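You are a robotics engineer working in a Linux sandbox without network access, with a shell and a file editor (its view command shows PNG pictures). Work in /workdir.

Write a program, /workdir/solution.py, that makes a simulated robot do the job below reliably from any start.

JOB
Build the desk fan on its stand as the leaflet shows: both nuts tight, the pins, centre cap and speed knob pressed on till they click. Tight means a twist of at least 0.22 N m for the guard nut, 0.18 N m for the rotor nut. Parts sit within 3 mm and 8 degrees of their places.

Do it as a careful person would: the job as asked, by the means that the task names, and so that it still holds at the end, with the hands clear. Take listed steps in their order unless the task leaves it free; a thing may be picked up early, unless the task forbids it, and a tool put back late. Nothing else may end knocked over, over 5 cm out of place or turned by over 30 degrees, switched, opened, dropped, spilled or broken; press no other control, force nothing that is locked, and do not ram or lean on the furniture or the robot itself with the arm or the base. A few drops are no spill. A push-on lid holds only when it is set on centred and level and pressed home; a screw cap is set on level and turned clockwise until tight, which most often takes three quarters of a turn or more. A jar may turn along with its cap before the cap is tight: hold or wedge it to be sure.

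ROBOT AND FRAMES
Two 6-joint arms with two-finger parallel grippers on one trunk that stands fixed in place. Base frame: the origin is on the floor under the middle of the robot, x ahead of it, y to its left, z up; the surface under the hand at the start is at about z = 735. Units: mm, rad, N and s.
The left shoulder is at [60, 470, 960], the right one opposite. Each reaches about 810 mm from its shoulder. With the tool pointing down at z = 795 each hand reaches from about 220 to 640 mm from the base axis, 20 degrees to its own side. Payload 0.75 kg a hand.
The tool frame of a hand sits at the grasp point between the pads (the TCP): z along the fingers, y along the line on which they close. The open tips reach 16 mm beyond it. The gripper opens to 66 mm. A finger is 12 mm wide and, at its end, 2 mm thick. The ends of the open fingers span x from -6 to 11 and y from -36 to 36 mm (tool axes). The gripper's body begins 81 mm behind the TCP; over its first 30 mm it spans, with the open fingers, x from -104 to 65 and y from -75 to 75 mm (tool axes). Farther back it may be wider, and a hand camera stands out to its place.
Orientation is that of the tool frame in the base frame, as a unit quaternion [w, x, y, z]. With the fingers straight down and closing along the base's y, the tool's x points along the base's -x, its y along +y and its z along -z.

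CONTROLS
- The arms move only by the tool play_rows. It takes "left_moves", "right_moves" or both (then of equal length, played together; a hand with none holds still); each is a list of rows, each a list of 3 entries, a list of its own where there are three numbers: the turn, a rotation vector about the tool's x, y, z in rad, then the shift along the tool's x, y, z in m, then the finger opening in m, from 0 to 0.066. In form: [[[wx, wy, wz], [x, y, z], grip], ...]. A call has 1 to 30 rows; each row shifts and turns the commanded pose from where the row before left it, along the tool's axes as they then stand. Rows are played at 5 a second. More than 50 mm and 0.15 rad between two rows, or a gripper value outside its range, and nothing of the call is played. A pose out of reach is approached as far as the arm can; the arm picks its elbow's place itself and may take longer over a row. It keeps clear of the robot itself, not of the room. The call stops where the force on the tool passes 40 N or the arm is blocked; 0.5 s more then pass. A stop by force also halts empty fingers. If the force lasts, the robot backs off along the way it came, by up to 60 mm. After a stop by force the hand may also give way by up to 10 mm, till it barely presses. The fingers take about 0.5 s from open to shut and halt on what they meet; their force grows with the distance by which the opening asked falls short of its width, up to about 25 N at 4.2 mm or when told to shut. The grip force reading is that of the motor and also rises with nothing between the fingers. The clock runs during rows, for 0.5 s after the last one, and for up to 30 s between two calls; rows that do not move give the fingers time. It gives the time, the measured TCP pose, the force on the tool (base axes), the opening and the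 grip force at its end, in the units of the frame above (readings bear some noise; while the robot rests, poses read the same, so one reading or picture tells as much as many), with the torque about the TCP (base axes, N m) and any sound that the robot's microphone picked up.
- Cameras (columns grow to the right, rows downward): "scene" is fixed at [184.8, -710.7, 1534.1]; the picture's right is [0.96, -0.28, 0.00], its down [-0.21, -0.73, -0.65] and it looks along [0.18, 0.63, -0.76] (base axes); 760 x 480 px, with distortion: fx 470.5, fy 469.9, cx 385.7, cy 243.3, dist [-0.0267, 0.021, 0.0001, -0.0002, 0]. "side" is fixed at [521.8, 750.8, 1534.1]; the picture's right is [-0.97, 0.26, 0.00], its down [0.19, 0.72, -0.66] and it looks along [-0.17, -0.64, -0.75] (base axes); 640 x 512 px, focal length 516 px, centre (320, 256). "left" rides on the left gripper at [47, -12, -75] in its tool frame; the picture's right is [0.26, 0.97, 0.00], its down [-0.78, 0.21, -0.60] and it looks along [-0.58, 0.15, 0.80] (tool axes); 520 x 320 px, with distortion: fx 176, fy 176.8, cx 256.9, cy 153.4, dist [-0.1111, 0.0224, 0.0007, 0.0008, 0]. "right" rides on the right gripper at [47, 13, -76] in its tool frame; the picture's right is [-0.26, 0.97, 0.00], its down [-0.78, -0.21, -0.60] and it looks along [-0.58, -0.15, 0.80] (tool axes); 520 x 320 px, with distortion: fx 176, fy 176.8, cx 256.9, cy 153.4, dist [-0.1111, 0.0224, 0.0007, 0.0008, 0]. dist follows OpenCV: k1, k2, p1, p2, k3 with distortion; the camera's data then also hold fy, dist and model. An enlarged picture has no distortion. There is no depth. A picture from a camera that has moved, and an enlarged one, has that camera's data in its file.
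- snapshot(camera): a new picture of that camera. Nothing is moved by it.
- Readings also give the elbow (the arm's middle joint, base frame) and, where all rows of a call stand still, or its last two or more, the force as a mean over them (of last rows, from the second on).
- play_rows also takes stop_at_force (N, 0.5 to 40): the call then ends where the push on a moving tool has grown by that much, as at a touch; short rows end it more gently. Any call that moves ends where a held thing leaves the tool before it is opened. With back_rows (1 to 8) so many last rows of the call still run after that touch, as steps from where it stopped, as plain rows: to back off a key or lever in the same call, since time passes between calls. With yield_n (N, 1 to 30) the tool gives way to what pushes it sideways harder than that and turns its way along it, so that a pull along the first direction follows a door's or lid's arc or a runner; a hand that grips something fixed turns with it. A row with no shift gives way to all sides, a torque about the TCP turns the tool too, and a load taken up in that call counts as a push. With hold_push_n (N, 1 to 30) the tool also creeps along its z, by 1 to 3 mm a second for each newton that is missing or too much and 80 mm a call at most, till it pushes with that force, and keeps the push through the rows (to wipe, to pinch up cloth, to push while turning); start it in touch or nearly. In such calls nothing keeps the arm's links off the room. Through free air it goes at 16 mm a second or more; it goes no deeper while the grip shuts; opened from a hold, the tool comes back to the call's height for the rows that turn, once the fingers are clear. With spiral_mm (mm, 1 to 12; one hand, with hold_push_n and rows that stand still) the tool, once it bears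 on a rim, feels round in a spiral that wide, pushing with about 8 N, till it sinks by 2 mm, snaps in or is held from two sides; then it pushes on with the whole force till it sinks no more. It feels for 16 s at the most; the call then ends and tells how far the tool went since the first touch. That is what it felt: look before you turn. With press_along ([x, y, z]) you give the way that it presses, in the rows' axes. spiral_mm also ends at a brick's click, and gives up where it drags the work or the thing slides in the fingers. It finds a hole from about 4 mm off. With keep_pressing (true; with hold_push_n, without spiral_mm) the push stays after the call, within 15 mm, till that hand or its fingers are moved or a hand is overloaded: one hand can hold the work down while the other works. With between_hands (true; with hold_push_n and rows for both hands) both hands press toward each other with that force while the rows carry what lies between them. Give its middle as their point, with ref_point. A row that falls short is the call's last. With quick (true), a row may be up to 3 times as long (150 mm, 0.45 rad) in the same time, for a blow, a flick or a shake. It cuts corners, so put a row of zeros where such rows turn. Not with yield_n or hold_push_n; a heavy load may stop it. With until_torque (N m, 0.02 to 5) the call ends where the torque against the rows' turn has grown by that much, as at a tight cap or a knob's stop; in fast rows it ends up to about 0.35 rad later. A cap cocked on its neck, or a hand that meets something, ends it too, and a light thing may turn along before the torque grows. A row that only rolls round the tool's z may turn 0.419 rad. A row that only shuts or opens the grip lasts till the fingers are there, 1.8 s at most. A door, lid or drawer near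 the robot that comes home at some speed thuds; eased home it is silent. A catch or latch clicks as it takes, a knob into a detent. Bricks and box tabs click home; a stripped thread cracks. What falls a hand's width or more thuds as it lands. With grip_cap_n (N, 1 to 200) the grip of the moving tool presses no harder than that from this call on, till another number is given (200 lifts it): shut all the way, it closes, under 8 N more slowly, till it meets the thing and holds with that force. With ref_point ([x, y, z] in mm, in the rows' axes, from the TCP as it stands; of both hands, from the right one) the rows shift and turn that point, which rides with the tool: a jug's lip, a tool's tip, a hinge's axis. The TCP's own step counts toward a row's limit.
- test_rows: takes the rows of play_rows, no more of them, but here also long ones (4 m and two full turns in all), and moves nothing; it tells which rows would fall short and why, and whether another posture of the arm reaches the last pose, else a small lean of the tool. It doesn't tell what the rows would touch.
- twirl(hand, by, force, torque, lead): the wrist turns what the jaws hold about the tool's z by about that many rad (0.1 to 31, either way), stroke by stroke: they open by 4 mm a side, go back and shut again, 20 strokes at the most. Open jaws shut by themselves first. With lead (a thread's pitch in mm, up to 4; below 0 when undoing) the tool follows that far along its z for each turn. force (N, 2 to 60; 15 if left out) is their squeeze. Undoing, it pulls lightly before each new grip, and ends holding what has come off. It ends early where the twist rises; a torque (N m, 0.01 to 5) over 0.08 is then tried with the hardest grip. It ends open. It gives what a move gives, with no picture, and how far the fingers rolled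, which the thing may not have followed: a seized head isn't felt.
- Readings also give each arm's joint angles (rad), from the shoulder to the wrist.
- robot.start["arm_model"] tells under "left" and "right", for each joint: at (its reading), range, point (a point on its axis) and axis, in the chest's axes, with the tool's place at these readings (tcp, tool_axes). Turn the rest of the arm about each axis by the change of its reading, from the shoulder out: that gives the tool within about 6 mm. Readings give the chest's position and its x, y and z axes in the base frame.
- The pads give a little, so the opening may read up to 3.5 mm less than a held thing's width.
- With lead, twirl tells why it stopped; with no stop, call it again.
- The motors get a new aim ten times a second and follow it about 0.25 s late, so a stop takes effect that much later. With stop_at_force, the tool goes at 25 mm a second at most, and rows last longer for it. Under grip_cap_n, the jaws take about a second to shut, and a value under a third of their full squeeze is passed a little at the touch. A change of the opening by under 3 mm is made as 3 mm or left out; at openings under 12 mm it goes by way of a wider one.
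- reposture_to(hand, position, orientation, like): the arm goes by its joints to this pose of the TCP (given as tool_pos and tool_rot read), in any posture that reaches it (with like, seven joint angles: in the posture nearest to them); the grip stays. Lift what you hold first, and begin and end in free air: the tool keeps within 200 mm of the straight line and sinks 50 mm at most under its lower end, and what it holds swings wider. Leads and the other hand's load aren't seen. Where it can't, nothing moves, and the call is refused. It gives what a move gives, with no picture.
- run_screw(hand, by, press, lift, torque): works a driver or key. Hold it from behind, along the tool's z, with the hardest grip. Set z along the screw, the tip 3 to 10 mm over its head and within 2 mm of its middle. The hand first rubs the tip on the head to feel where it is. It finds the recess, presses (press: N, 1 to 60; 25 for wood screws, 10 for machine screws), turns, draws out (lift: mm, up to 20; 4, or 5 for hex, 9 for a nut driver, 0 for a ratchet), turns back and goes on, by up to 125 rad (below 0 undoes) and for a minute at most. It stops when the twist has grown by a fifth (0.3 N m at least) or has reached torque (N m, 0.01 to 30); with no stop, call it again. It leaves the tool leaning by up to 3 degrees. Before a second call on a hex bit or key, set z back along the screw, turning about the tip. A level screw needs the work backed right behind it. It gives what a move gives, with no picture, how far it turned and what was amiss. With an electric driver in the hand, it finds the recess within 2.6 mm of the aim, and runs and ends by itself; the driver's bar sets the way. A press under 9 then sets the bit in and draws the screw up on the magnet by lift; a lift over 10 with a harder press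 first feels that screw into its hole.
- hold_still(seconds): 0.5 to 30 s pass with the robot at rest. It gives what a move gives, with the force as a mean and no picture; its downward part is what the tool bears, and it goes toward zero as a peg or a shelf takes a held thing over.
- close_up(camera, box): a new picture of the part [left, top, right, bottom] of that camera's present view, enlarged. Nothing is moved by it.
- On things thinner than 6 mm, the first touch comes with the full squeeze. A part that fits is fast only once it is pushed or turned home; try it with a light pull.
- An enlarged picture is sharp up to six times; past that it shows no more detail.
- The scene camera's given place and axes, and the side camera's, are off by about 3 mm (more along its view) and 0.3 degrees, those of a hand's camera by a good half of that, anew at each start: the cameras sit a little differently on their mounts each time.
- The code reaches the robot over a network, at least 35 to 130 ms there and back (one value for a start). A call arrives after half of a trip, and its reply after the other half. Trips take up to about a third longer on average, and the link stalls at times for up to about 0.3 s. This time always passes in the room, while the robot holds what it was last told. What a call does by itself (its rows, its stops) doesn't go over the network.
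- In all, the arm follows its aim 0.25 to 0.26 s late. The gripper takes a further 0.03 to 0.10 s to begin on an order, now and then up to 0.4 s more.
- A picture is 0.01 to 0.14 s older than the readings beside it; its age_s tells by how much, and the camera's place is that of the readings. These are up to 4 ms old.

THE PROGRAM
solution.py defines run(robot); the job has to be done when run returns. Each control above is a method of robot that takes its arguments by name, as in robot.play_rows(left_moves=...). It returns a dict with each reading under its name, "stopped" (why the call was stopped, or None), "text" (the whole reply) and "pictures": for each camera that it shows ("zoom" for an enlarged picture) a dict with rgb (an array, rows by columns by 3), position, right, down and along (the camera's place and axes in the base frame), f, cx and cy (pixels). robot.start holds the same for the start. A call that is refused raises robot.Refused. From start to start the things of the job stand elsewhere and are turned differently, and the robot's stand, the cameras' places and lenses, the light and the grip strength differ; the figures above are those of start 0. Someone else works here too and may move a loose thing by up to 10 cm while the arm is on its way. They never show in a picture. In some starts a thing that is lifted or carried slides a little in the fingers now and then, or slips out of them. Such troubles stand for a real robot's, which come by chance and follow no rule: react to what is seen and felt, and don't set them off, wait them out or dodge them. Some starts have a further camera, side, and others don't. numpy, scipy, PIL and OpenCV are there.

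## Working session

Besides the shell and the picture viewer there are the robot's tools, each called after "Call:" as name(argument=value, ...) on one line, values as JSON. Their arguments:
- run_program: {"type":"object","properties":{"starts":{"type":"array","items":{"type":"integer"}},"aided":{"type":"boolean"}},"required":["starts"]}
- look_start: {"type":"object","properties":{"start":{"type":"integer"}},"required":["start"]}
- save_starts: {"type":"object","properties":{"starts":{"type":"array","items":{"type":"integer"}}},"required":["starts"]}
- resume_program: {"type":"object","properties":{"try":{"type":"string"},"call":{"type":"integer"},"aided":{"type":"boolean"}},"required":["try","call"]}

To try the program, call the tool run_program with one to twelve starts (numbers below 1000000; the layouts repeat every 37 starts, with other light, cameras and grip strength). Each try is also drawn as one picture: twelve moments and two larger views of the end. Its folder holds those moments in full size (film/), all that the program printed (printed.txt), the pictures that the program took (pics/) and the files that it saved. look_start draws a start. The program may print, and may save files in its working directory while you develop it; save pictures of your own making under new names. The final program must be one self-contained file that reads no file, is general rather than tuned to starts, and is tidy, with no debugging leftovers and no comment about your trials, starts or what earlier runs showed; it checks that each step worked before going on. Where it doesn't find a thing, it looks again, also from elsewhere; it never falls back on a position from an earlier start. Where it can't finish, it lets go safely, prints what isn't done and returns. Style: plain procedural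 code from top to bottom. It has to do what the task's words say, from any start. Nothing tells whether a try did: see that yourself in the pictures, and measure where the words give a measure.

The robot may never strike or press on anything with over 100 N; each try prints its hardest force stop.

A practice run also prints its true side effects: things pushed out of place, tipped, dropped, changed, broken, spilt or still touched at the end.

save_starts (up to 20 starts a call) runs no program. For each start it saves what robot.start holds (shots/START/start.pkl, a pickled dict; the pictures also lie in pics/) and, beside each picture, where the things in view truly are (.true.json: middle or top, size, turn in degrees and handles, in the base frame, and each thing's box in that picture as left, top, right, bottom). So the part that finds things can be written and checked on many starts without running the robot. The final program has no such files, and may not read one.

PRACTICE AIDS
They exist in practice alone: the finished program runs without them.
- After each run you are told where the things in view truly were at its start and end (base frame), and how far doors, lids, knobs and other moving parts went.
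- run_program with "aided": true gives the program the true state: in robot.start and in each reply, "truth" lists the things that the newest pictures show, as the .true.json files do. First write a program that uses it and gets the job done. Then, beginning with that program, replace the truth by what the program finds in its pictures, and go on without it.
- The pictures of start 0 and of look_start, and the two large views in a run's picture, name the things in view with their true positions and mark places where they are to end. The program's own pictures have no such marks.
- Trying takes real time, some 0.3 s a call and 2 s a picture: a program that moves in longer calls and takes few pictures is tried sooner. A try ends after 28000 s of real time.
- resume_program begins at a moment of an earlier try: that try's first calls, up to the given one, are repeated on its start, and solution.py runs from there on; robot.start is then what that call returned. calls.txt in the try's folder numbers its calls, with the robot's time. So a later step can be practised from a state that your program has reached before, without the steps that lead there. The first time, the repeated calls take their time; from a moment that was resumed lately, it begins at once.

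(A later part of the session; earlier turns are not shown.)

```bash
cd /workdir/dev/src; cat 00_head.py 10_geometry.py 40_kinematics.py 45_belief.py
```

```text
"""Builds the desk fan as its leaflet shows."""
import itertools
from types import SimpleNamespace

import cv2
import numpy as np
from numpy.linalg import norm
from scipy.linalg import block_diag
from scipy.spatial import ConvexHull
from scipy.spatial.transform import Rotation

PI, DEG = np.pi, np.pi / 180
EDGE_NOISE = 1.0  # px
JOB = SimpleNamespace(robot=None, cov=np.zeros((0, 0)), table=735.0, edge=150.0, ground=None, walls=[], planned=[])
ARMS = {}  # each hand's readings and what it was last told
CAMERAS = {}  # each camera's whole view
NODES = {}  # all that has a pose: the hands, the cameras and the parts


class Trouble(Exception):
    """A step did not go as planned."""


# ---------------------------------------------------------------- poses (4 x 4, mm)

def rot(vector):
    return cv2.Rodrigues(np.array(vector, float))[0]


def rotvec(R):
    return Rotation.from_matrix(R[:3, :3]).as_rotvec()


def frame(p=(0, 0, 0), R=np.eye(3)):
    T = np.zeros((*np.shape(p)[:-1], 4, 4))
    T[..., :3, :3], T[..., :3, 3], T[..., 3, 3] = R, p, 1
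    return T


def about_z(a):
    c, s, o = np.cos(a), np.sin(a), np.zeros_like(a)
    return np.array([[c, s, o], [-s, c, o], [o, o, o + 1]]).T


def about_y(a):
    return np.array([[np.cos(a), 0, np.sin(a)], [0, 1, 0], [-np.sin(a), 0, np.cos(a)]])


def upright(x=0.0, y=0.0, z=0.0, yaw=0.0):
    return frame((x, y, z), about_z(yaw))


def inv(T):
    return frame(-T[:3, :3].T @ T[:3, 3], T[:3, :3].T)


def apply(T, points):
    return np.asarray(points, float) @ T[:3, :3].T + T[:3, 3]


def moved(T, shift):
    return frame(T[:3, 3] + shift, T[:3, :3])


def nudged(T, step):
    """T shifted by step[:3] and turned about its own origin by step[3:], both in the outer axes."""
    return frame(T[:3, 3] + step[:3], rot(step[3:]) @ T[:3, :3])


def gap(A, B):
    """The step that nudges A to B."""
    return np.r_[B[:3, 3] - A[:3, 3], rotvec(B[:3, :3] @ A[:3, :3].T)]


def unit(v):
    return v / np.maximum(norm(v, axis=-1, keepdims=True), 1e-9)


def wrap(angle, period=2 * PI):
    return (angle + period / 2) % period - period / 2


def yaw_of(T):
    return np.arctan2(T[1, 0] - T[0, 1], T[0, 0] + T[1, 1])


def lean_of(T):
    return np.arccos(np.clip(T[2, 2], -1, 1))


def spread(mm, deg):
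    """The covariance of a pose from its standard deviations along and about the outer axes."""
    return np.diag(np.r_[np.ones(3) * mm, np.ones(3) * deg * DEG] ** 2)


def lever(arm):
    """How a nudge of one pose nudges another that rides at the end of the vector arm."""
    A = np.eye(6)
    A[:3, 3:] = np.cross(np.eye(3), arm).T
    return A


def carried(cov, arm):
    return lever(arm) @ cov @ lever(arm).T


def turned(cov, R):
    return block_diag(R, R) @ cov @ block_diag(R, R).T


# ---------------------------------------------------------------- the arms' geometry

HANDS = ("left", "right")
SIDE = {"left": 1, "right": -1}
SHOULDER = {hand: np.array([60.0, 470.0 * SIDE[hand], 960.0]) for hand in HANDS}
UPPER_ARM, ELBOW_SET, FOREARM, WRIST_TO_TCP = 305.94, np.arctan2(60, 300), 300.0, 200.0
LOWEST = np.array([-3.05, -1.81, 0.25, -3.05, 0.2, -3.05])
HIGHEST = np.array([3.05, 1.22, 3.05, 3.05, 2.15, 3.05])
PLAY = np.array([2, 10, 4, 2.5, 2.5, 2]) / 1000  # how far a joint's aim may lie from it before friction lets it move
SAG = np.array([0, -12, 3, 0, -2, 0]) / 1000  # where the middle of that play lies


def linkage(hand, q):
    """The tool's pose, and a point on each joint's axis with the axis' direction."""
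    s = -SIDE[hand]
    base = about_z(s * q[0])
    fore = base @ about_y(q[1] + q[2])
    rolled = fore @ about_z(s * q[3])
    R = rolled @ about_y(q[4]) @ about_z(s * q[5])
    elbow = SHOULDER[hand] + UPPER_ARM * (base @ about_y(q[1] + ELBOW_SET))[:, 2]
    wrist = elbow + FOREARM * fore[:, 2]
    points = np.array([SHOULDER[hand], SHOULDER[hand], elbow, wrist, wrist, wrist])
    axes = np.array([s * base[:, 2], base[:, 1], base[:, 1], s * fore[:, 2], rolled[:, 1], s * R[:, 2]])
    return frame(wrist + WRIST_TO_TCP * R[:, 2], R), points, axes


def tool_at(hand, q):
    return linkage(hand, q)[0]


def jacobian(hand, q, point=None):
    """How each joint nudges a pose at point (the TCP if left out) that rides with the tool."""
    T, points, axes = linkage(hand, q)
    return np.r_[np.cross(axes, (T[:3, 3] if point is None else point) - points).T, axes.T]


def joints_for(hand, T):
    """The joint angles that put the tool at T, or at each of many poses; NaN where the arm is too short."""
    s = -SIDE[hand]
    x, y, z = np.moveaxis(T[..., :3, 3] - WRIST_TO_TCP * T[..., :3, 2] - SHOULDER[hand], -1, 0)
    cos = (x * x + y * y + z * z - UPPER_ARM ** 2 - FOREARM ** 2) / (2 * UPPER_ARM * FOREARM)
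    bend, turn = np.arccos(np.where(abs(cos) <= 1, cos, np.nan)), np.arctan2(y, x)
    lean = np.arctan2(np.hypot(x, y), z) - np.arctan2(FOREARM * np.sin(bend), UPPER_ARM + FOREARM * cos)
    pitch = lean + bend
    along = np.stack([np.sin(pitch) * np.cos(turn), np.sin(pitch) * np.sin(turn), np.cos(pitch)], -1)
    across = np.stack([-np.sin(turn), np.cos(turn), 0 * turn], -1)
    M = np.stack([np.cross(across, along), across, along], -2) @ T[..., :3, :3]
    return np.stack([s * turn, lean - ELBOW_SET, bend + ELBOW_SET, s * np.arctan2(M[..., 1, 2], M[..., 0, 2]),
                     np.arccos(np.clip(M[..., 2, 2], -1, 1)), s * np.arctan2(M[..., 2, 1], -M[..., 2, 0])], -1)


def pointing(p, yaw=0.0, tilt=0.0):
    """A tool pose with the fingers down; at yaw 0 they close along y, and tilt swings them toward +x."""
    return frame(p, about_z(yaw) @ about_y(PI - tilt))


def read_pose(reply, hand):
    w, x, y, z = reply[hand + "_tool_rot"]
    return frame(reply[hand + "_tool_pos"], Rotation.from_quat([x, y, z, w]).as_matrix())


def read_joints(reply, hand):
    return np.delete(np.array(reply[hand + "_joint angles"], float), 2)


def row_between(A, B, opening):
    step = inv(A) @ B
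    return [rotvec(step).tolist(), (step[:3, 3] / 1000).tolist(), float(np.clip(opening, 0, 66)) / 1000]


def finger_corners(opening, side):
    sections = ((16, -1.2, 8.4, -0.2, 2), (-20, -13.4, 15.8, 2.9, 16), (-42, -27, 26, 4.5, 24), (-81, -27, 26, 5, 24))
    return np.array([(x, side * (opening / 2 + y), z) for z, x0, x1, y0, y1 in sections
                     for x in (x0, x1) for y in (y0, y1)])


def finger_shape(opening):
    """The fingers as their own camera sees them: two solids, and the outline of their tips."""
    shape = new_shape()
    for side in (-1, 1):
        planes = np.unique(ConvexHull(finger_corners(opening, side)).equations.round(6), axis=0)
        shape["blocks"].append(planes * [1, 1, 1, -1])
        line = np.array([(15.76, 15.7, -20), (8.38, 0.22, 16.16), (-1.13, -0.3, 14.73), (-15.07, 3.44, -25)])
        line = (line + (0, opening / 2, 0)) * (1, side, 1)
        add_edges(shape, line[:-1], line[1:])
    return shape


# ---------------------------------------------------------------- where everything is: one Kalman filter
# Each node has a pose in its parent's frame (None is the room). A hand hangs on its arm's six unknown joint
# offsets, a hand camera and a held part on the hand, and a mounted part on the stand.

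SLACK = spread(0.8, 0.2)  # what the joint offsets leave unexplained
SLACK_FADES = 0.7  # rad of joint travel


def add_node(name, parent, pose, cov, **more):
    NODES[name] = {"parent": parent, "pose": pose, "slot": slice(len(JOB.cov), len(JOB.cov) + 6), **more}
    JOB.cov = block_diag(JOB.cov, cov)


def put_node(name, parent, pose, cov):
    """Forgets what was known of the node and begins anew."""
    node = NODES[name]
    node.update(parent=parent, pose=pose)
    JOB.cov[node["slot"]], JOB.cov[:, node["slot"]] = 0, 0
    JOB.cov[node["slot"], node["slot"]] = cov


def located(name):
    """A node's pose in the room, and how the filter's state nudges it."""
    if name is None:
        return np.eye(4), np.zeros((6, len(JOB.cov)))
    node = NODES[name]
    outer, A = located(node["parent"])
    if "hand" in node:
        q = ARMS[node["hand"]]["q"] + node["pose"]
        A[:, node["slot"]] = jacobian(node["hand"], q)
        return tool_at(node["hand"], q), A
    X = outer @ node["pose"]
    A = lever(X[:3, 3] - outer[:3, 3]) @ A
    A[:, node["slot"]] += block_diag(outer[:3, :3], outer[:3, :3])
    return X, A


def where(name):
    return located(name)[0]


def relative(name, other):
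    """A node's pose in the room, and how the state nudges it against the other node."""
    (X, A), (Y, B) = located(name), located(other)
    return X, A - lever(X[:3, 3] - Y[:3, 3]) @ B


def learn(A, info, pull):
    """Takes in a measurement of the nudge A @ state, given as its information and information times value."""
    gain = JOB.cov @ A.T @ np.linalg.inv(np.eye(6) + info @ A @ JOB.cov @ A.T)
    step = gain @ pull
    JOB.cov = JOB.cov - gain @ info @ A @ JOB.cov
    JOB.cov = (JOB.cov + JOB.cov.T) / 2
    for node in NODES.values():
        part = step[node["slot"]]
        node["pose"] = node["pose"] + part if "hand" in node else nudged(node["pose"], part)


def pin_down(name, other, pose, cov):
    """Takes in that a node stands at pose in the other's frame, within cov in that frame's axes."""
    (X, A), Y = relative(name, other), where(other)
    info = np.linalg.inv(turned(cov, Y[:3, :3]))
    learn(A, info, info @ gap(X, Y @ pose))


def hang(name, parent):
    """From now on the node rides with this parent."""
    (X, A), Y, slot = relative(name, parent), where(parent), NODES[name]["slot"]
    F = np.eye(len(JOB.cov))
    F[slot] = block_diag(Y[:3, :3].T, Y[:3, :3].T) @ A
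    JOB.cov = F @ JOB.cov @ F.T
    NODES[name].update(parent=parent, pose=inv(Y) @ X)


def loosen(name, cov):
    """The node may have moved by cov, in its parent's axes."""
    JOB.cov[NODES[name]["slot"], NODES[name]["slot"]] += cov


def take_readings(reply):
    for hand, arm in ARMS.items():
        q, rough = joints_for(hand, read_pose(reply, hand)), read_joints(reply, hand)
        q = q if abs(q - rough).max() < 0.05 else rough
        keep, node = np.exp(-norm((q - arm["q"]) * [1, 1, 1, 1, 1, 0.5]) / SLACK_FADES), NODES[hand]
        node["pose"] = nudged(np.eye(4), keep * gap(np.eye(4), node["pose"]))
        JOB.cov[node["slot"]] *= keep
        JOB.cov[:, node["slot"]] *= keep
        loosen(hand, (1 - keep ** 2) * SLACK)
        arm.update(q=q, width=reply[hand + "_grip_width"], force=np.array(reply[hand + "_force"]))


def begin(robot):
    JOB.robot = robot
    for hand in HANDS:
        T = read_pose(robot.start, hand)
        q = joints_for(hand, T)
        ARMS[hand] = {"q": q, "aim": q + SAG, "side": np.zeros(6), "play": PLAY.copy(), "opening": 66.0}
        at_tips = jacobian(hand, joints_for(hand, pointing((400, 150 * SIDE[hand], JOB.table + 100))))[:3] / 6
        offsets = np.linalg.inv(np.diag((np.array([2, 2, 2.5, 3, 3, 3]) * DEG) ** -2) + at_tips.T @ at_tips)
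        add_node(hand + " arm", None, np.zeros(6), offsets, hand=hand)
        add_node(hand, hand + " arm", np.eye(4), SLACK)
    for name, picture in robot.start["pictures"].items():
        CAMERAS[name] = view_of(picture)
        if name in HANDS:
            mount = inv(read_pose(robot.start, name)) @ CAMERAS[name]["pose"]
            add_node(name + " camera", name, mount, spread(1.8, 0.2))
        else:
            add_node(name + " camera", None, CAMERAS[name]["pose"], spread(4, 0.3))
    take_readings(robot.start)
```

```bash
cd /workdir/dev/src; cat 50_motion.py 55_looking.py
```

```text
# ---------------------------------------------------------------- moving an arm

def joints_to(hand, T):
    """What the joints will read when the tool truly stands at T; NaN where it cannot."""
    q = joints_for(hand, T @ inv(NODES[hand]["pose"])) - NODES[hand + " arm"]["pose"]
    return np.where(((q > LOWEST + 0.03) & (q < HIGHEST - 0.03)).all(-1, keepdims=True), q, np.nan)


def true_tool(hand, q):
    return tool_at(hand, q + NODES[hand + " arm"]["pose"]) @ NODES[hand]["pose"]


def between(A, B, step=10.0):
    """Poses on the straight way from A to B, without A."""
    way = gap(A, B)
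    n = int(np.ceil(max(norm(way[:3]) / step, norm(way[3:]) * 250 / step, 1e-6)))
    return [nudged(A, way * k / n) for k in range(1, n + 1)]


def send(hand, aims, opening=None, **options):
    """Plays joint aims, split into rows that are short enough."""
    arm, rows = ARMS[hand], []
    arm["opening"] = arm["opening"] if opening is None else opening
    for aim in aims:
        for n in itertools.count(1):
            poses = [tool_at(hand, arm["aim"] + (aim - arm["aim"]) * k / n) for k in range(n + 1)]
            piece = [row_between(A, B, arm["opening"]) for A, B in zip(poses, poses[1:])]
            if all(norm(turn) < 0.145 and norm(shift) < 0.045 for turn, shift, _ in piece):
                break
        rows, arm["aim"] = rows + piece, aim
    for k in range(0, len(rows), 30):
        reply = JOB.robot.play_rows(**{hand + "_moves": rows[k:k + 30]}, **options)
        take_readings(reply)
        if reply["stopped"]:
            arm["aim"] = arm["q"]
            break
    return reply


def rebase(hand):
    """In free air the aim lies within the joints' play; whatever seems to lie beyond is drift."""
    arm = ARMS[hand]
    arm["side"] = np.clip((arm["aim"] - arm["q"] - SAG) / arm["play"], -1, 1)
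    arm["aim"] = arm["q"] + SAG + arm["side"] * arm["play"]


def lead(hand, path, opening=None, rest=0, **options):
    """Leads the joints along a path of readings, with aims that are ahead of it by their play."""
    arm, aims = ARMS[hand], []
    for last, q in zip([arm["q"]] + path, path):
        arm["side"] = arm["side"] + np.clip(abs(q - last) / 0.002, 0, 1) * (np.sign(q - last) - arm["side"])
        aims.append(q + SAG + arm["side"] * arm["play"])
    return send(hand, aims + aims[-1:] * rest, opening, **options)


def follow(hand, path, opening=None, rest=0):
    """Moves through free air, and learns the joints' play from short moves that reverse them."""
    arm = ARMS[hand]
    start, side = arm["q"], arm["side"]
    reply = lead(hand, path, opening, rest)
    if norm(path[-1] - start) < 0.2:
        arm["play"] = np.clip(arm["play"] + 0.06 * (path[-1] - arm["q"]) * (arm["side"] - side), PLAY / 2, PLAY * 2)
    rebase(hand)
    if reply["stopped"]:
        raise Trouble(f"the {hand} arm was stopped: {reply['stopped']}")
    return reply


def path_through(hand, poses):
    path = joints_to(hand, np.array(poses))
    if np.isnan(path).any():
        raise Trouble(f"out of the {hand} arm's reach")
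    return list(path)


def slide_to(hand, T, step=15.0, opening=None, rest=0):
    return follow(hand, path_through(hand, between(where(hand), T, step)), opening, rest)


def push_to(hand, T, step=3.0, rest=1, **options):
    """Like slide_to, but the tool may be held back on its way."""
    return lead(hand, path_through(hand, between(where(hand), T, step)), rest=rest, **options)


def relax(hand):
    """Takes back whatever the arm pushes with."""
    ARMS[hand]["side"] = np.zeros(6)
    send(hand, [ARMS[hand]["q"] + SAG])


def settle(hand, T, within=(0.7, 1.5, 0.8), point=(0, 0, 0), tries=6):
    """Corrects the tool until its point is at T within so many mm sideways, mm in height and degrees."""
    for _ in range(tries):
        miss = gap(where(hand) @ frame(point), T @ frame(point))
        if norm(miss[:2]) < within[0] and abs(miss[2]) < within[1] and norm(miss[3:]) < within[2] * DEG:
            return True
        arm = ARMS[hand]
        weights = 1 / np.array([within[0]] * 2 + [within[1]] + [within[2] * DEG] * 3)
        J = jacobian(hand, arm["q"], apply(tool_at(hand, arm["q"]), point)) * weights[:, None]
        best = None
        for free in ([0, 1, 2, 3, 4, 5], [0, 2, 3, 4, 5], [0, 1, 3, 4, 5], [0, 3, 4, 5], [0, 2, 5], [2, 4], [0, 5]):
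            step = np.zeros(6)
            step[free] = np.linalg.solve(J[:, free].T @ J[:, free] + np.eye(len(free)) / 0.03 ** 2,
                                         J[:, free].T @ (miss * weights))
            doubt = (0.2 * PLAY * abs(np.sign(step) - arm["side"]) + 0.0004) * (step != 0)
            cost = norm(miss * weights - J @ step) ** 2 + norm(J * doubt) ** 2
            best = min(best or (np.inf,), (cost, step), key=lambda b: b[0])
        follow(hand, [arm["q"] + 0.8 * best[1]])
    return False


def set_fingers(hand, opening, wait=2, **options):
    return send(hand, [ARMS[hand]["aim"]] * wait, opening, **options)


# ---------------------------------------------------------------- looking

def shape_of(name):
    return SHAPES[NODES[name]["kind"]]


def parts():
    return [name for name, node in NODES.items() if "kind" in node]


def corners_of(name):
    return apply(where(name), shape_of(name)["edges"][:, :3])


def whole_view(camera):
    return dict(CAMERAS[camera], pose=where(camera + " camera"))


def zoom(camera, points, margin=0.0):
    """An enlarged picture of the points and margin mm around them, or None if they are out of view."""
    view = whole_view(camera)
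    depth = apply(inv(view["pose"]), points)[:, 2]
    uv = project(view, points)[depth > 20]
    if not in_view(view, uv).any():
        return None
    pad = view["f"] * margin / depth[depth > 20].min()
    low, high = np.clip(uv.min(0) - pad, 0, view["size"]), np.clip(uv.max(0) + pad, 0, view["size"])
    half = view["size"] * np.clip(((high - low) / view["size"]).max(), 1 / 6, 1) / 2
    middle = np.clip((low + high) / 2, half, view["size"] - half)
    box = [int(round(v)) for v in (*(middle - half), *(middle + half))]
    picture = JOB.robot.close_up(camera=camera, box=box)["pictures"]["zoom"]
    return dict(view_of(picture, view["pose"]), camera=camera)


def arm_shape(hand):
    """The arm's links and the gripper's body, as far as they hide things from another camera."""
    shape, body = new_shape(), new_shape()
    T, points, _ = linkage(hand, ARMS[hand]["q"] + NODES[hand + " arm"]["pose"])
    for a, b, r in ((points[0] - (0, 0, 150), points[0], 70), (points[0], points[2], 55), (points[2], points[3], 40),
                    (apply(T, (0, 0, -235)), apply(T, (0, 0, -110)), 42)):
        add_tube(shape, a, b, r)
    for x0, x1, y in ((-30, 30, 76), (-106, 65, 25)):
        add_block(body, rectangle(x0, x1, -y, y, -81), (0, 0, -60))
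    return joined((shape, np.eye(4)), (body, T))


def robot_parts(camera):
    """The pairs of shape and pose with which the robot may hide things from the camera."""
    return ([(finger_shape(ARMS[hand]["width"]), where(hand)) for hand in HANDS]
            + [(arm_shape(hand), np.eye(4)) for hand in HANDS if hand != camera])


def screen_for(name, view):
    """All else that may hide the part in this view."""
    eye, target = view["pose"][:3, 3], where(name)[:3, 3]
    placed = robot_parts(view["camera"])
    for other in parts():
        X = where(other)
        share = np.clip((X[:3, 3] - target) @ (eye - target) / norm(eye - target) ** 2, 0, 1)
        sizes = sum(norm(shape_of(n)["edges"][:, :3], axis=1).max() for n in (name, other))
        if other != name and norm(target + share * (eye - target) - X[:3, 3]) < sizes:
            placed.append((shape_of(other), X))
    return joined(*placed)


def measure(name, view, least=0.55, shape=None):
    """Fits the part in the view and, if it is clearly there, takes that in. Gives the fit, or None."""
    if view is None:
        return None
    view["pose"] = where(view["camera"] + " camera")
    X, A = relative(name, view["camera"] + " camera")
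    distance = norm(X[:3, 3] - view["pose"][:3, 3])
    sight = unit(X[:3, 3] - view["pose"][:3, 3])
    size = np.ptp((shape or shape_of(name))["edges"][:, :3], axis=0).max()
    noise = spread(0.12, max(0.15, 20 / size))
    noise[:3, :3] += np.outer(sight, sight) * (max(0.003, 0.25 / size) * distance) ** 2
    if NODES[name].get("kind") in ROUND:
        noise[3:, 3:] += np.outer(X[:3, 2], X[:3, 2]) * 0.1 ** 2
    screen = None if shape else screen_for(name, view)
    found = fit(shape or shape_of(name), X, A @ JOB.cov @ A.T * 1.5 + noise, [view], screen)
    good = found["match"] > least and found["count"] > 25 and found["surprise"] < 40
    seen(name, view, shape or shape_of(name), found, screen, good, X)  # dev
    if good:
        damp = np.linalg.inv(np.eye(6) + found["info"] @ noise)
        learn(A, damp @ found["info"], damp @ found["pull"])
    return found if good else None


def look(camera, name, least=0.55):
    X, A = relative(name, camera + " camera")
    doubt = np.sqrt(np.trace((A @ JOB.cov @ A.T)[:3, :3]))
    return measure(name, zoom(camera, corners_of(name), 3 + 2 * doubt), least)


def fixed_cameras():
    return [camera for camera in CAMERAS if camera not in HANDS]


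def find_own_fingers(hand):
    """Where the hand's camera sits, from the outline of the open fingers."""
    shape = dict(finger_shape(ARMS[hand]["width"]), blocks=[])
    return measure(hand, zoom(hand, apply(where(hand), shape["edges"][:, :3]), 3), 0.6, shape)
```

```bash
cd /workdir/dev/src; cat 20_shapes.py 25_parts.py 30_fitting.py
```

```text
# ---------------------------------------------------------------- shapes: edges to look for, solids that hide them

def new_shape():
    return {"edges": np.zeros((0, 7)), "tubes": np.zeros((0, 10)), "blocks": []}


def circle(r, z, n=48, x=0.0, y=0.0):
    a = np.arange(n) * 2 * PI / n
    return np.c_[x + r * np.cos(a), y + r * np.sin(a), np.full(n, float(z))]


def rectangle(x0, x1, y0, y1, z):
    return np.array([[x0, y0, z], [x1, y0, z], [x1, y1, z], [x0, y1, z]], float)


def add_edges(shape, a, b, weight=1.0):
    a, b = np.atleast_2d(a), np.atleast_2d(b)
    shape["edges"] = np.r_[shape["edges"], np.c_[a, b, np.full(len(a), weight)]]


def add_loop(shape, points, weight=1.0):
    add_edges(shape, points, np.roll(points, -1, 0), weight)


def add_tube(shape, a, b, r, r_end=None, bore=0.0, weight=1.0):
    """A round solid from a to b; its outline is found anew for each viewpoint."""
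    shape["tubes"] = np.r_[shape["tubes"], [[*a, *b, r, r if r_end is None else r_end, bore, weight]]]


def add_disc(shape, z0, z1, r, bore=0.0, x=0.0, y=0.0, weight=1.0, rims=(1.0, 1.0)):
    add_tube(shape, (x, y, z0), (x, y, z1), r, bore=bore, weight=weight)
    for z, w in zip((z0, z1), rims):
        for radius in (r, bore):
            if w * radius > 0:
                add_loop(shape, circle(radius, z, 96 if r > 40 else 40, x, y), w * weight)


def add_block(shape, outline, rise, weights=(1.0, 1.0, 1.0)):
    """A convex prism; the weights are those of its foot, side and top edges."""
    top = outline + rise
    for w, a, b in zip(weights, (outline, outline, top), (np.roll(outline, -1, 0), top, np.roll(top, -1, 0))):
        if w > 0:
            add_edges(shape, a, b, w)
    up = unit(np.cross(outline - outline.mean(0), np.roll(outline, -1, 0) - outline).sum(0))
    normals = np.r_[unit(np.cross(np.roll(outline, -1, 0) - outline, rise)), [up, up]]
    on_face = np.r_[outline, [outline[0], top[0]]]
    normals *= np.sign(((on_face - (outline + top).mean(0) / 2) * normals).sum(1))[:, None]
    shape["blocks"].append(np.c_[normals, (normals * on_face).sum(1)])


def joined(*placed):
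    """One shape from pairs of a shape and its pose."""
    whole = new_shape()
    for shape, T in placed:
        for key in ("edges", "tubes"):
            rows = shape[key]
            whole[key] = np.r_[whole[key], np.c_[apply(T, rows[:, :3]), apply(T, rows[:, 3:6]), rows[:, 6:]]]
        for planes in shape["blocks"]:
            normals = planes[:, :3] @ T[:3, :3].T
            whole["blocks"].append(np.c_[normals, planes[:, 3] + normals @ T[:3, 3]])
    return whole


def repeated(shape, n, first=0.0):
    return joined(*[(shape, upright(yaw=first + k * 2 * PI / n)) for k in range(n)])


def outline_from(shape, eye):
    """The shape's edges together with the outlines of its tubes and of its rounded body as seen from eye."""
    t = shape["tubes"]
    axis = unit(t[:, 3:6] - t[:, :3])
    out = eye - t[:, :3]
    ahead = (out * axis).sum(1, keepdims=True)
    out = out - ahead * axis
    r_at_eye = t[:, 6:7] + (t[:, 7:8] - t[:, 6:7]) * ahead / norm(t[:, 3:6] - t[:, :3], axis=1, keepdims=True)
    cos = r_at_eye / np.maximum(norm(out, axis=1, keepdims=True), 1e-6)
    weight = t[:, 9:10] * (abs(cos) < 1)
    sides = []
    for sign in (-1, 1):
        n = cos * unit(out) + sign * np.sqrt(np.maximum(1 - cos ** 2, 0)) * np.cross(axis, unit(out))
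        sides.append(np.c_[t[:, :3] + n * t[:, 6:7], t[:, 3:6] + n * t[:, 7:8], weight])
    if "body" in shape:
        sight = shape["body"] - eye
        flat = sight @ np.linalg.svd(sight, full_matrices=False)[2].T
        rim = shape["body"][ConvexHull(flat[:, 1:] / flat[:, :1]).vertices]
        sides.append(np.c_[rim, np.roll(rim, -1, 0), np.ones(len(rim))])
    return np.concatenate([shape["edges"]] + sides)


def hidden(shape, points, eye, grow=-0.2):
    """Which points the shape's solids, grown by so many mm, hide from eye."""
    ray = eye - points
    out = np.zeros(len(points), bool)
    with np.errstate(all="ignore"):
        for planes in shape["blocks"]:
            rate = ray @ planes[:, :3].T
            t = (planes[:, 3] + grow - points @ planes[:, :3].T) / rate
            out |= np.where(rate < 0, t, 0).max(1, initial=0) < np.where(rate >= 0, t, 1).min(1, initial=1)
        t = shape["tubes"]
        axis, length = unit(t[:, 3:6] - t[:, :3]), norm(t[:, 3:6] - t[:, :3], axis=1)
        along, rate = points @ axis.T - (t[:, :3] * axis).sum(1), ray @ axis.T
        ends = (-grow - along) / rate, (length + grow - along) / rate
        a = (ray ** 2).sum(1)[:, None] - rate ** 2
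        b = ((points * ray).sum(1)[:, None] - ray @ t[:, :3].T - along * rate) / a
        c = (points ** 2).sum(1)[:, None] - 2 * points @ t[:, :3].T + (t[:, :3] ** 2).sum(1) - along ** 2
        half = np.sqrt(b ** 2 - (c - (t[:, 6:8].min(1) + grow) ** 2) / a)
        enter = np.maximum(np.maximum(np.minimum(*ends), -b - half), 0)
        leave = np.minimum(np.minimum(np.maximum(*ends), -b + half), 1)
        half = np.sqrt(b ** 2 - (c - (t[:, 8] - grow) ** 2) / a)
        through = (t[:, 8] > 0) & (enter > -b - half) & (leave < -b + half)
    return out | ((enter < leave) & ~through).any(1)


# ---------------------------------------------------------------- the parts (mm; z is the fan's axis, 0 at the foot)

def stand_shape():
    stand, vent, post = new_shape(), new_shape(), new_shape()
    arc = circle(34.1, 0, 16)
    corners = ((33.6, 30.6), (-33.6, 30.6), (-33.6, -100.6), (33.6, -100.6))
    foot = np.array([arc[(4 * k + i) % 16] + (x, y, 0) for k, (x, y) in enumerate(corners) for i in range(5)])
    add_block(stand, foot, (0, 0, 17.2), (0.5, 0, 1))
    add_disc(stand, 60, 93.7, 37.85, rims=(0, 1))
    add_block(stand, rectangle(-17.7, 17.7, -17.7, 17.7, 94.4), (0, 0, 3.3), (2, 2, 2))
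    add_disc(stand, 97.7, 109.5, 16, rims=(0, 1), weight=2)
    add_disc(stand, 109.5, 118.7, 5.95, rims=(0, 0), weight=2)
    add_block(stand, rectangle(-4.2, 4.2, -4.2, 4.2, 118.7), (0, 0, 17.7), (1, 2, 1))
    add_disc(stand, 136.4, 166, 3.95, rims=(0, 0), weight=2)
    add_loop(stand, circle(3, 167, 24), 2)
    add_disc(stand, 19.2, 28.2, 2.95, y=-112.1, weight=3)
    add_loop(vent, rectangle(-1.55, 1.55, 71.5, 84.5, 38.2)[:, [2, 0, 1]])
    add_block(post, rectangle(40.7, 50.8, -13, 13, 19.2), (0, 0, 49.6), (0, 0.4, 0.4))
    add_loop(post, circle(9.3, 51.6, 24)[:, [2, 0, 1]] + (0, 0, 54.5))
    return joined((stand, np.eye(4)), (repeated(vent, 18, 10 * DEG), np.eye(4)), (repeated(post, 2), np.eye(4)))


def guard_shape(centre, wire, lug_foot, lug_top):
    """The centre piece with 24 wires, each bent once, and four lugs."""
    spoke, lug = new_shape(), new_shape()
    for a, b in zip(wire, wire[1:]):
        add_tube(spoke, (a[0], 0, a[1]), (b[0], 0, b[1]), 1.06, weight=0.3)
    add_block(lug, rectangle(91, 109.55, -8.1, 8.1, lug_foot), (0, 0, lug_top - lug_foot - 1), (0, 0, 0))
    foot, top = (rectangle(91, 109.55, -8.1, 8.1, z) for z in (lug_foot, lug_top))
    add_edges(lug, np.r_[foot[:3], top[:3], foot[1:3]], np.r_[foot[1:], top[1:], top[1:3]], 3)
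    for half, z in ((3.8, lug_top), (2.82, lug_top - 1)):
        add_loop(lug, rectangle(100 - half, 100 + half, -half, half, z), 2)
    return joined((centre, np.eye(4)), (repeated(spoke, 24, 7.5 * DEG), np.eye(4)),
                  (repeated(lug, 4, PI / 4), np.eye(4)))


def rear_guard_shape():
    shape = new_shape()
    add_disc(shape, 30.5, 44.5, 91.05, 86.9)
    add_tube(shape, (0, 0, 0), (0, 0, 3.5), 36.05, bore=23)
    add_loop(shape, circle(36.05, 3.5))
    add_loop(shape, rectangle(-18.5, 18.5, -18.5, 18.5, 3.5), 3)
    return guard_shape(shape, ((36, 2.55), (77.8, 9.55), (88.4, 30.5)), 36.5, 44.5)


def front_guard_shape():
    shape = new_shape()
    add_disc(shape, 5, 17, 91.05, 86.9)
    add_disc(shape, 0.2, 5, 86, 83.4, rims=(0.5, 0), weight=0.5)
    add_loop(shape, circle(83.4, 5, 96), 0.5)
    add_disc(shape, 44.7, 60.5, 21.9, rims=(0.5, 1), weight=2)
    add_disc(shape, 60.5, 66.7, 4.85, weight=2)
    return guard_shape(shape, ((21.9, 47.9), (75.6, 38.2), (88.4, 17)), 5, 11)


def round_shape(r, height, bore=0.0, shoulder=1.0):
    shape = new_shape()
    add_disc(shape, 0, height, r, bore, rims=(1, shoulder))
    return shape


def turned_shape(*profile):
    """A convex body of revolution from rings (radius, height, weight); a ring of weight 0 shows only in the outline."""
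    shape = new_shape()
    shape["body"] = np.concatenate([circle(r, z) for r, z, _ in profile])
    for r, z, weight in profile:
        add_loop(shape, circle(r, z), weight)
    for (r0, z0, _), (r1, z1, _) in zip(profile, profile[1:]):
        add_tube(shape, (0, 0, z0), (0, 0, z1), r0, r1, weight=0)
    return shape


def cover_shape():
    shape = round_shape(26.05, 15)
    add_loop(shape, circle(4.4, 15, 24), 2)
    return shape


def hub_shape():
    shape, slot = round_shape(26.05, 18, shoulder=0), new_shape()
    add_loop(shape, rectangle(-4.35, 4.35, -4.35, 4.35, 18), 2)
    half = np.array([[13.5, 6, 18], [20.5, 6, 18], [20.5, 2.4, 18], [25.95, 2.4, 18], [25.95, 2.4, 3.9]])
    line = np.r_[half[::-1] * (1, -1, 1), half]
    add_loop(slot, line, 1.5)
    rim = circle(26.05, 18, 68)[1:17]
    add_edges(slot, rim[:-1], rim[1:], 1.5)
    return joined((shape, np.eye(4)), (repeated(slot, 4), np.eye(4)))


def blade_shape():
    """The root stands at the origin and the paddle points along x."""
    shape, paddle = new_shape(), new_shape()
    add_block(shape, rectangle(-3.2, 3.2, -5.55, 5.55, 0), (0, 0, 25.9), (2, 2, 2))
    add_block(shape, rectangle(3.2, 27.7, -1.77, 1.77, 0), (0, 0, 12.8), (0.5, 0.5, 1))
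    outline = [(19.1, -17.5), (20.9, -19.9), (43.6, -27.4), (50.8, -25.8), (56.5, -19.7), (60.9, -12.4), (59.6, 6.8),
               (57.2, 11.9), (52.1, 15.5), (39.1, 17.4), (20.5, 7.3), (19.1, 5.2)]
    add_block(paddle, np.c_[outline, np.full(12, -0.56)], (0, 0, 1.12), (1, 0, 1))
    return joined((shape, np.eye(4)), (paddle, frame((0, 0, 11.1), rot((21.4 * DEG, 0, 0)))))


def pin_shape():
    """The origin is under the head and the shank points down."""
    shape = round_shape(6.45, 11.6)
    add_disc(shape, -11, 0, 2.15, rims=(0, 0))
    add_tube(shape, (0, 0, -13.5), (0, 0, -11), 0.95, 2.15)
    add_loop(shape, circle(0.95, -13.5, 12))
    return shape


def rack_shape():
    shape = new_shape()
    add_block(shape, rectangle(-68, 68, -17.7, 17.7, 0), (0, 0, 22.3), (1e-3, 0, 0.5))
    shape["body"] = shape["edges"][:, :3]
    return shape


SHAPES = {
    "stand": stand_shape(), "knob": turned_shape((13.1, 0, 0), (13.1, 13, 0), (12.6, 14.4, 0), (11.2, 15, 0)),
    "rear guard": rear_guard_shape(), "guard nut": round_shape(25.05, 12, 16.45), "spacer": round_shape(10, 10, 6.45),
    "hub": hub_shape(), "blade": blade_shape(), "cover": cover_shape(),
    "rotor nut": turned_shape((14.05, 0, 0), (14.05, 15.5, 0.3), (8, 19.7, 0), (2, 21, 0)),
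    "front guard": front_guard_shape(), "pin": pin_shape(), "rack": rack_shape(),
    "cap": turned_shape((19, 0, 0), (19, 7.5, 0), (17.5, 10.3, 0.5))}
ROUND = ("knob", "guard nut", "spacer", "cover", "rotor nut", "pin", "cap")


# ---------------------------------------------------------------- fitting a shape's edges to pictures

def view_of(picture, pose=None):
    """A picture with its camera's pose (x right, y down, z along the view)."""
    if pose is None:
        axes = np.array([picture["right"], picture["down"], picture["along"]], float).T
        pose = frame(picture["position"], Rotation.from_matrix(axes).as_matrix())
    return {"rgb": picture["rgb"], "pose": pose, "f": picture["f"], "dist": picture.get("dist"),
            "centre": np.array([picture["cx"], picture["cy"]]) - 0.5, "size": np.array(picture["rgb"].shape[1::-1])}


def project(view, points):
    c = apply(inv(view["pose"]), points)
    xy = c[..., :2] / np.maximum(c[..., 2:], 5.0)
    if view["dist"] is not None:
        r2 = np.minimum((xy ** 2).sum(-1, keepdims=True), 4.0)
        xy = xy * (1 + view["dist"][0] * r2 + view["dist"][1] * r2 ** 2)
    return xy * view["f"] + view["centre"]


def in_view(view, uv, border=3):
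    return ((uv > border) & (uv < view["size"] - 1 - border)).all(-1)


def rays(view, uv):
    xy = (np.asarray(uv, float) - view["centre"]) / view["f"]
    return np.concatenate([xy, np.ones_like(xy[..., :1])], -1) @ view["pose"][:3, :3].T


def on_level(view, uv, z):
    eye, d = view["pose"][:3, 3], rays(view, uv)
    return eye + d * (z - eye[2]) / d[..., 2:]


def gradients(view):
    """Colour gradients relative to the brightness around them, and the strength that mere grain reaches."""
    if "gx" not in view:
        image = cv2.GaussianBlur(view["rgb"].astype(np.float32), (0, 0), 0.9)
        level = 32 * (cv2.blur(cv2.blur(image, (15, 15)), (15, 15)).mean(2, keepdims=True) + 40)
        view["gx"] = cv2.Scharr(image, -1, 1, 0) / level
        view["gy"] = cv2.Scharr(image, -1, 0, 1) / level
        strength = norm(view["gx"][::3, ::3], axis=2)
        view["grain"] = max(float(np.percentile(np.r_[strength[strength > 1e-6], 0], 40)), 0.003)
    return view["gx"], view["gy"], view["grain"]


def edge_distances(view):
    """For each of eight directions, every pixel's distance to the nearest edge of about that direction."""
    if "distance" not in view:
        gx, gy, grain = gradients(view)
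        xx, yy, xy = (gx * gx).sum(2), (gy * gy).sum(2), (gx * gy).sum(2)
        angle = 0.5 * np.arctan2(2 * xy, xx - yy)
        strength = np.minimum(np.sqrt(xx + yy) / grain, 300) * 100
        edges = cv2.Canny((strength * np.cos(angle)).astype(np.int16), (strength * np.sin(angle)).astype(np.int16),
                          330, 600, L2gradient=True) > 0
        view["distance"] = np.array([
            cv2.distanceTransform(np.uint8(~(edges & (abs(wrap(angle - k * PI / 8, PI)) < 0.36))), cv2.DIST_L2, 3)
            for k in range(8)])
    return view["distance"]


def sample(shape, X, view, screen=None, spacing=5.0, most=700):
    """Points on the shape's visible edges: place and direction in the shape's frame, and weight."""
    eye = apply(inv(X), view["pose"][:3, 3])
    edges = outline_from(shape, eye)
    a, b = project(view, apply(X, edges[:, :3])), project(view, apply(X, edges[:, 3:6]))
    near = ((np.maximum(a, b) > 0) & (np.minimum(a, b) < view["size"])).all(1) & (edges[:, 6] > 0)
    length = np.minimum(norm(a - b, axis=1), 800) * near * np.sqrt(edges[:, 6])
    total = np.cumsum(length)
    marks = np.arange(spacing / 2, total[-1], max(spacing, total[-1] / (3 * most)))
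    index = np.searchsorted(total, marks)
    share = (1 - (total[index] - marks) / length[index])[:, None]
    points = edges[index, :3] * (1 - share) + edges[index, 3:6] * share
    outer = apply(X, points)
    keep = np.flatnonzero(in_view(view, project(view, outer)) & (apply(inv(view["pose"]), outer)[:, 2] > 20))
    keep = keep[~hidden(shape, points[keep], eye)]
    if screen is not None:
        keep = keep[~hidden(screen, outer[keep], view["pose"][:3, 3], 0.3)]
    keep = keep[np.linspace(0, len(keep) - 1, min(most, len(keep))).astype(int)]
    index = index[keep]
    return {"P": points[keep], "D": unit(edges[index, 3:6] - edges[index, :3]), "w": np.sqrt(edges[index, 6]),
            "index": index, "share": share[keep]}


def imaged(marks, X, view):
    """Where the sampled points fall in the picture, their edges' normals, and how a nudge of X moves them."""
    points = apply(X, marks["P"])
    c = apply(inv(view["pose"]), points)
    depth = np.maximum(c[:, 2], 5.0)
    A = (np.eye(2, 3) - (c[:, :2] / depth[:, None])[:, :, None] * [0, 0, 1]) @ view["pose"][:3, :3].T
    A *= (view["f"] / depth)[:, None, None]
    tangent = unit(np.einsum("nij,nj->ni", A, marks["D"] @ X[:3, :3].T))
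    J = np.concatenate([A, np.cross((points - X[:3, 3])[:, None], A)], 2)
    return c[:, :2] / depth[:, None] * view["f"] + view["centre"], tangent[:, ::-1] * [1, -1], J


def nearest_edges(view, uv, normal, reach):
    """The offset of the likeliest edge along each normal, and how clear it is (0 to 1)."""
    gx, gy, grain = gradients(view)
    d = np.arange(-reach - 1, reach + 1.01, 0.5)
    slope = 0
    for aside in (-1.5, 0, 1.5):
        at = np.float32(uv[:, None] + d[:, None] * normal[:, None] + aside * (normal[:, ::-1] * [1, -1])[:, None])
        slope = slope + sum(cv2.remap(g, at, None, cv2.INTER_LINEAR) * normal[:, k, None, None]
                            for k, g in enumerate((gx, gy))) / 3
    g = cv2.GaussianBlur(norm(slope, axis=2), (3, 1), 0)
    before, here, after = g[:, :-2], g[:, 1:-1], g[:, 2:]
    clear = here ** 3 / (here ** 3 + (3.5 * grain) ** 3) * ((here >= before) & (here > after))
    k = (clear * here ** 0.3 * np.exp(-(d[1:-1] / reach) ** 2 * 1.5)).argmax(1)
    n = np.arange(len(uv))
    bend = np.minimum(before[n, k] - 2 * here[n, k] + after[n, k], -1e-9)
    return d[1:-1][k] + np.clip(0.25 * (before[n, k] - after[n, k]) / bend, -0.5, 0.5), clear[n, k]


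def search(shape, X, cov, views, screen=None, tries=1500):
    """The pose near X, within cov, whose edges lie closest to edges in the pictures."""
    random = np.random.default_rng(0)
    seen = [(view, sample(shape, X, view, screen, 4.0, 260 // len(views))) for view in views]
    seen = [(view, marks) for view, marks in seen if len(marks["w"]) > 3]
    if not seen:
        return X
    root = np.linalg.cholesky(cov + 1e-12 * np.eye(6))
    best, cloud = np.zeros(6), np.eye(6)
    for turn in range(6):
        z = best + random.standard_normal((tries * (3 if turn == 0 else 1), 6)) @ np.linalg.cholesky(cloud).T
        z[0] = best
        Y = nudged(X, root @ best)
        score, weight = 0, 0
        for view, marks in seen:
            uv, normal, J = imaged(marks, Y, view)
            shift = np.float32(J @ root).reshape(-1, 6) @ np.float32(z - best).T
            blur = np.clip(0.22 * np.sqrt((shift[:, :100] ** 2).mean()), 1.3, 9.0)
            u = np.clip(np.float32(uv[:, :1] + 0.5) + shift[0::2], 0, view["size"][0] - 1).astype(np.int32)
            v = np.clip(np.float32(uv[:, 1:] + 0.5) + shift[1::2], 0, view["size"][1] - 1).astype(np.int32)
            way = np.round(np.arctan2(normal[:, 1], normal[:, 0]) * 8 / PI).astype(int) % 8
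            distance = edge_distances(view)[way[:, None], v, u]
            score = score + marks["w"] @ (1 / (1 + (distance / blur) ** 2))
            weight += marks["w"].sum()
        order = np.argsort(0.002 * (z ** 2).sum(1) - score / weight)
        best = z[order[0]]
        away = z[order[:40]] - best
        cloud = 0.6 * away.T @ away / 40 + 0.04 * cloud
    return nudged(X, root @ best)


def refine(shape, X, prior, cov, views, screen=None, reaches=(5, 4, 3, 2.5, 2.5, 2.5)):
    """Least squares on the edge offsets. Gives the pose, what the pictures tell about it, and the share of the
    edges that was found."""
    stiffness = np.linalg.inv(cov + 1e-12 * np.eye(6))
    for turn, reach in enumerate(reaches):
        if turn in (0, 3):
            seen = [(view, sample(shape, X, view, screen)) for view in views]
        H, pull, found, count = np.zeros((6, 6)), np.zeros(6), 0.0, 0.0
        for view, marks in seen:
            if len(marks["w"]):
                uv, normal, J = imaged(marks, X, view)
                J = np.einsum("ni,nij->nj", normal, J)
                offset, clear = nearest_edges(view, uv, normal, reach)
                w = marks["w"] * clear / (1 + (offset / (0.3 * reach)) ** 2) ** 2
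                H += (J.T * w) @ J / EDGE_NOISE ** 2
                pull += (J.T * w) @ offset / EDGE_NOISE ** 2
                found += marks["w"] @ (clear * (abs(offset) < 1.3))
                count += marks["w"].sum()
        pull += H @ gap(prior, X)
        step = np.linalg.solve(H + stiffness, pull)
        X = nudged(prior, step)
    return {"pose": X, "info": H, "pull": pull, "match": found / max(count, 10.0), "count": count,
            "surprise": step @ stiffness @ step}


def fit(shape, X, cov, views, screen=None):
    """The better of the fits begun at X and at what a wide search finds."""
    fits = [refine(shape, Y, X, cov, views, screen) for Y in (X, search(shape, X, cov, views, screen))]
    return max(fits, key=lambda f: f["match"])
```

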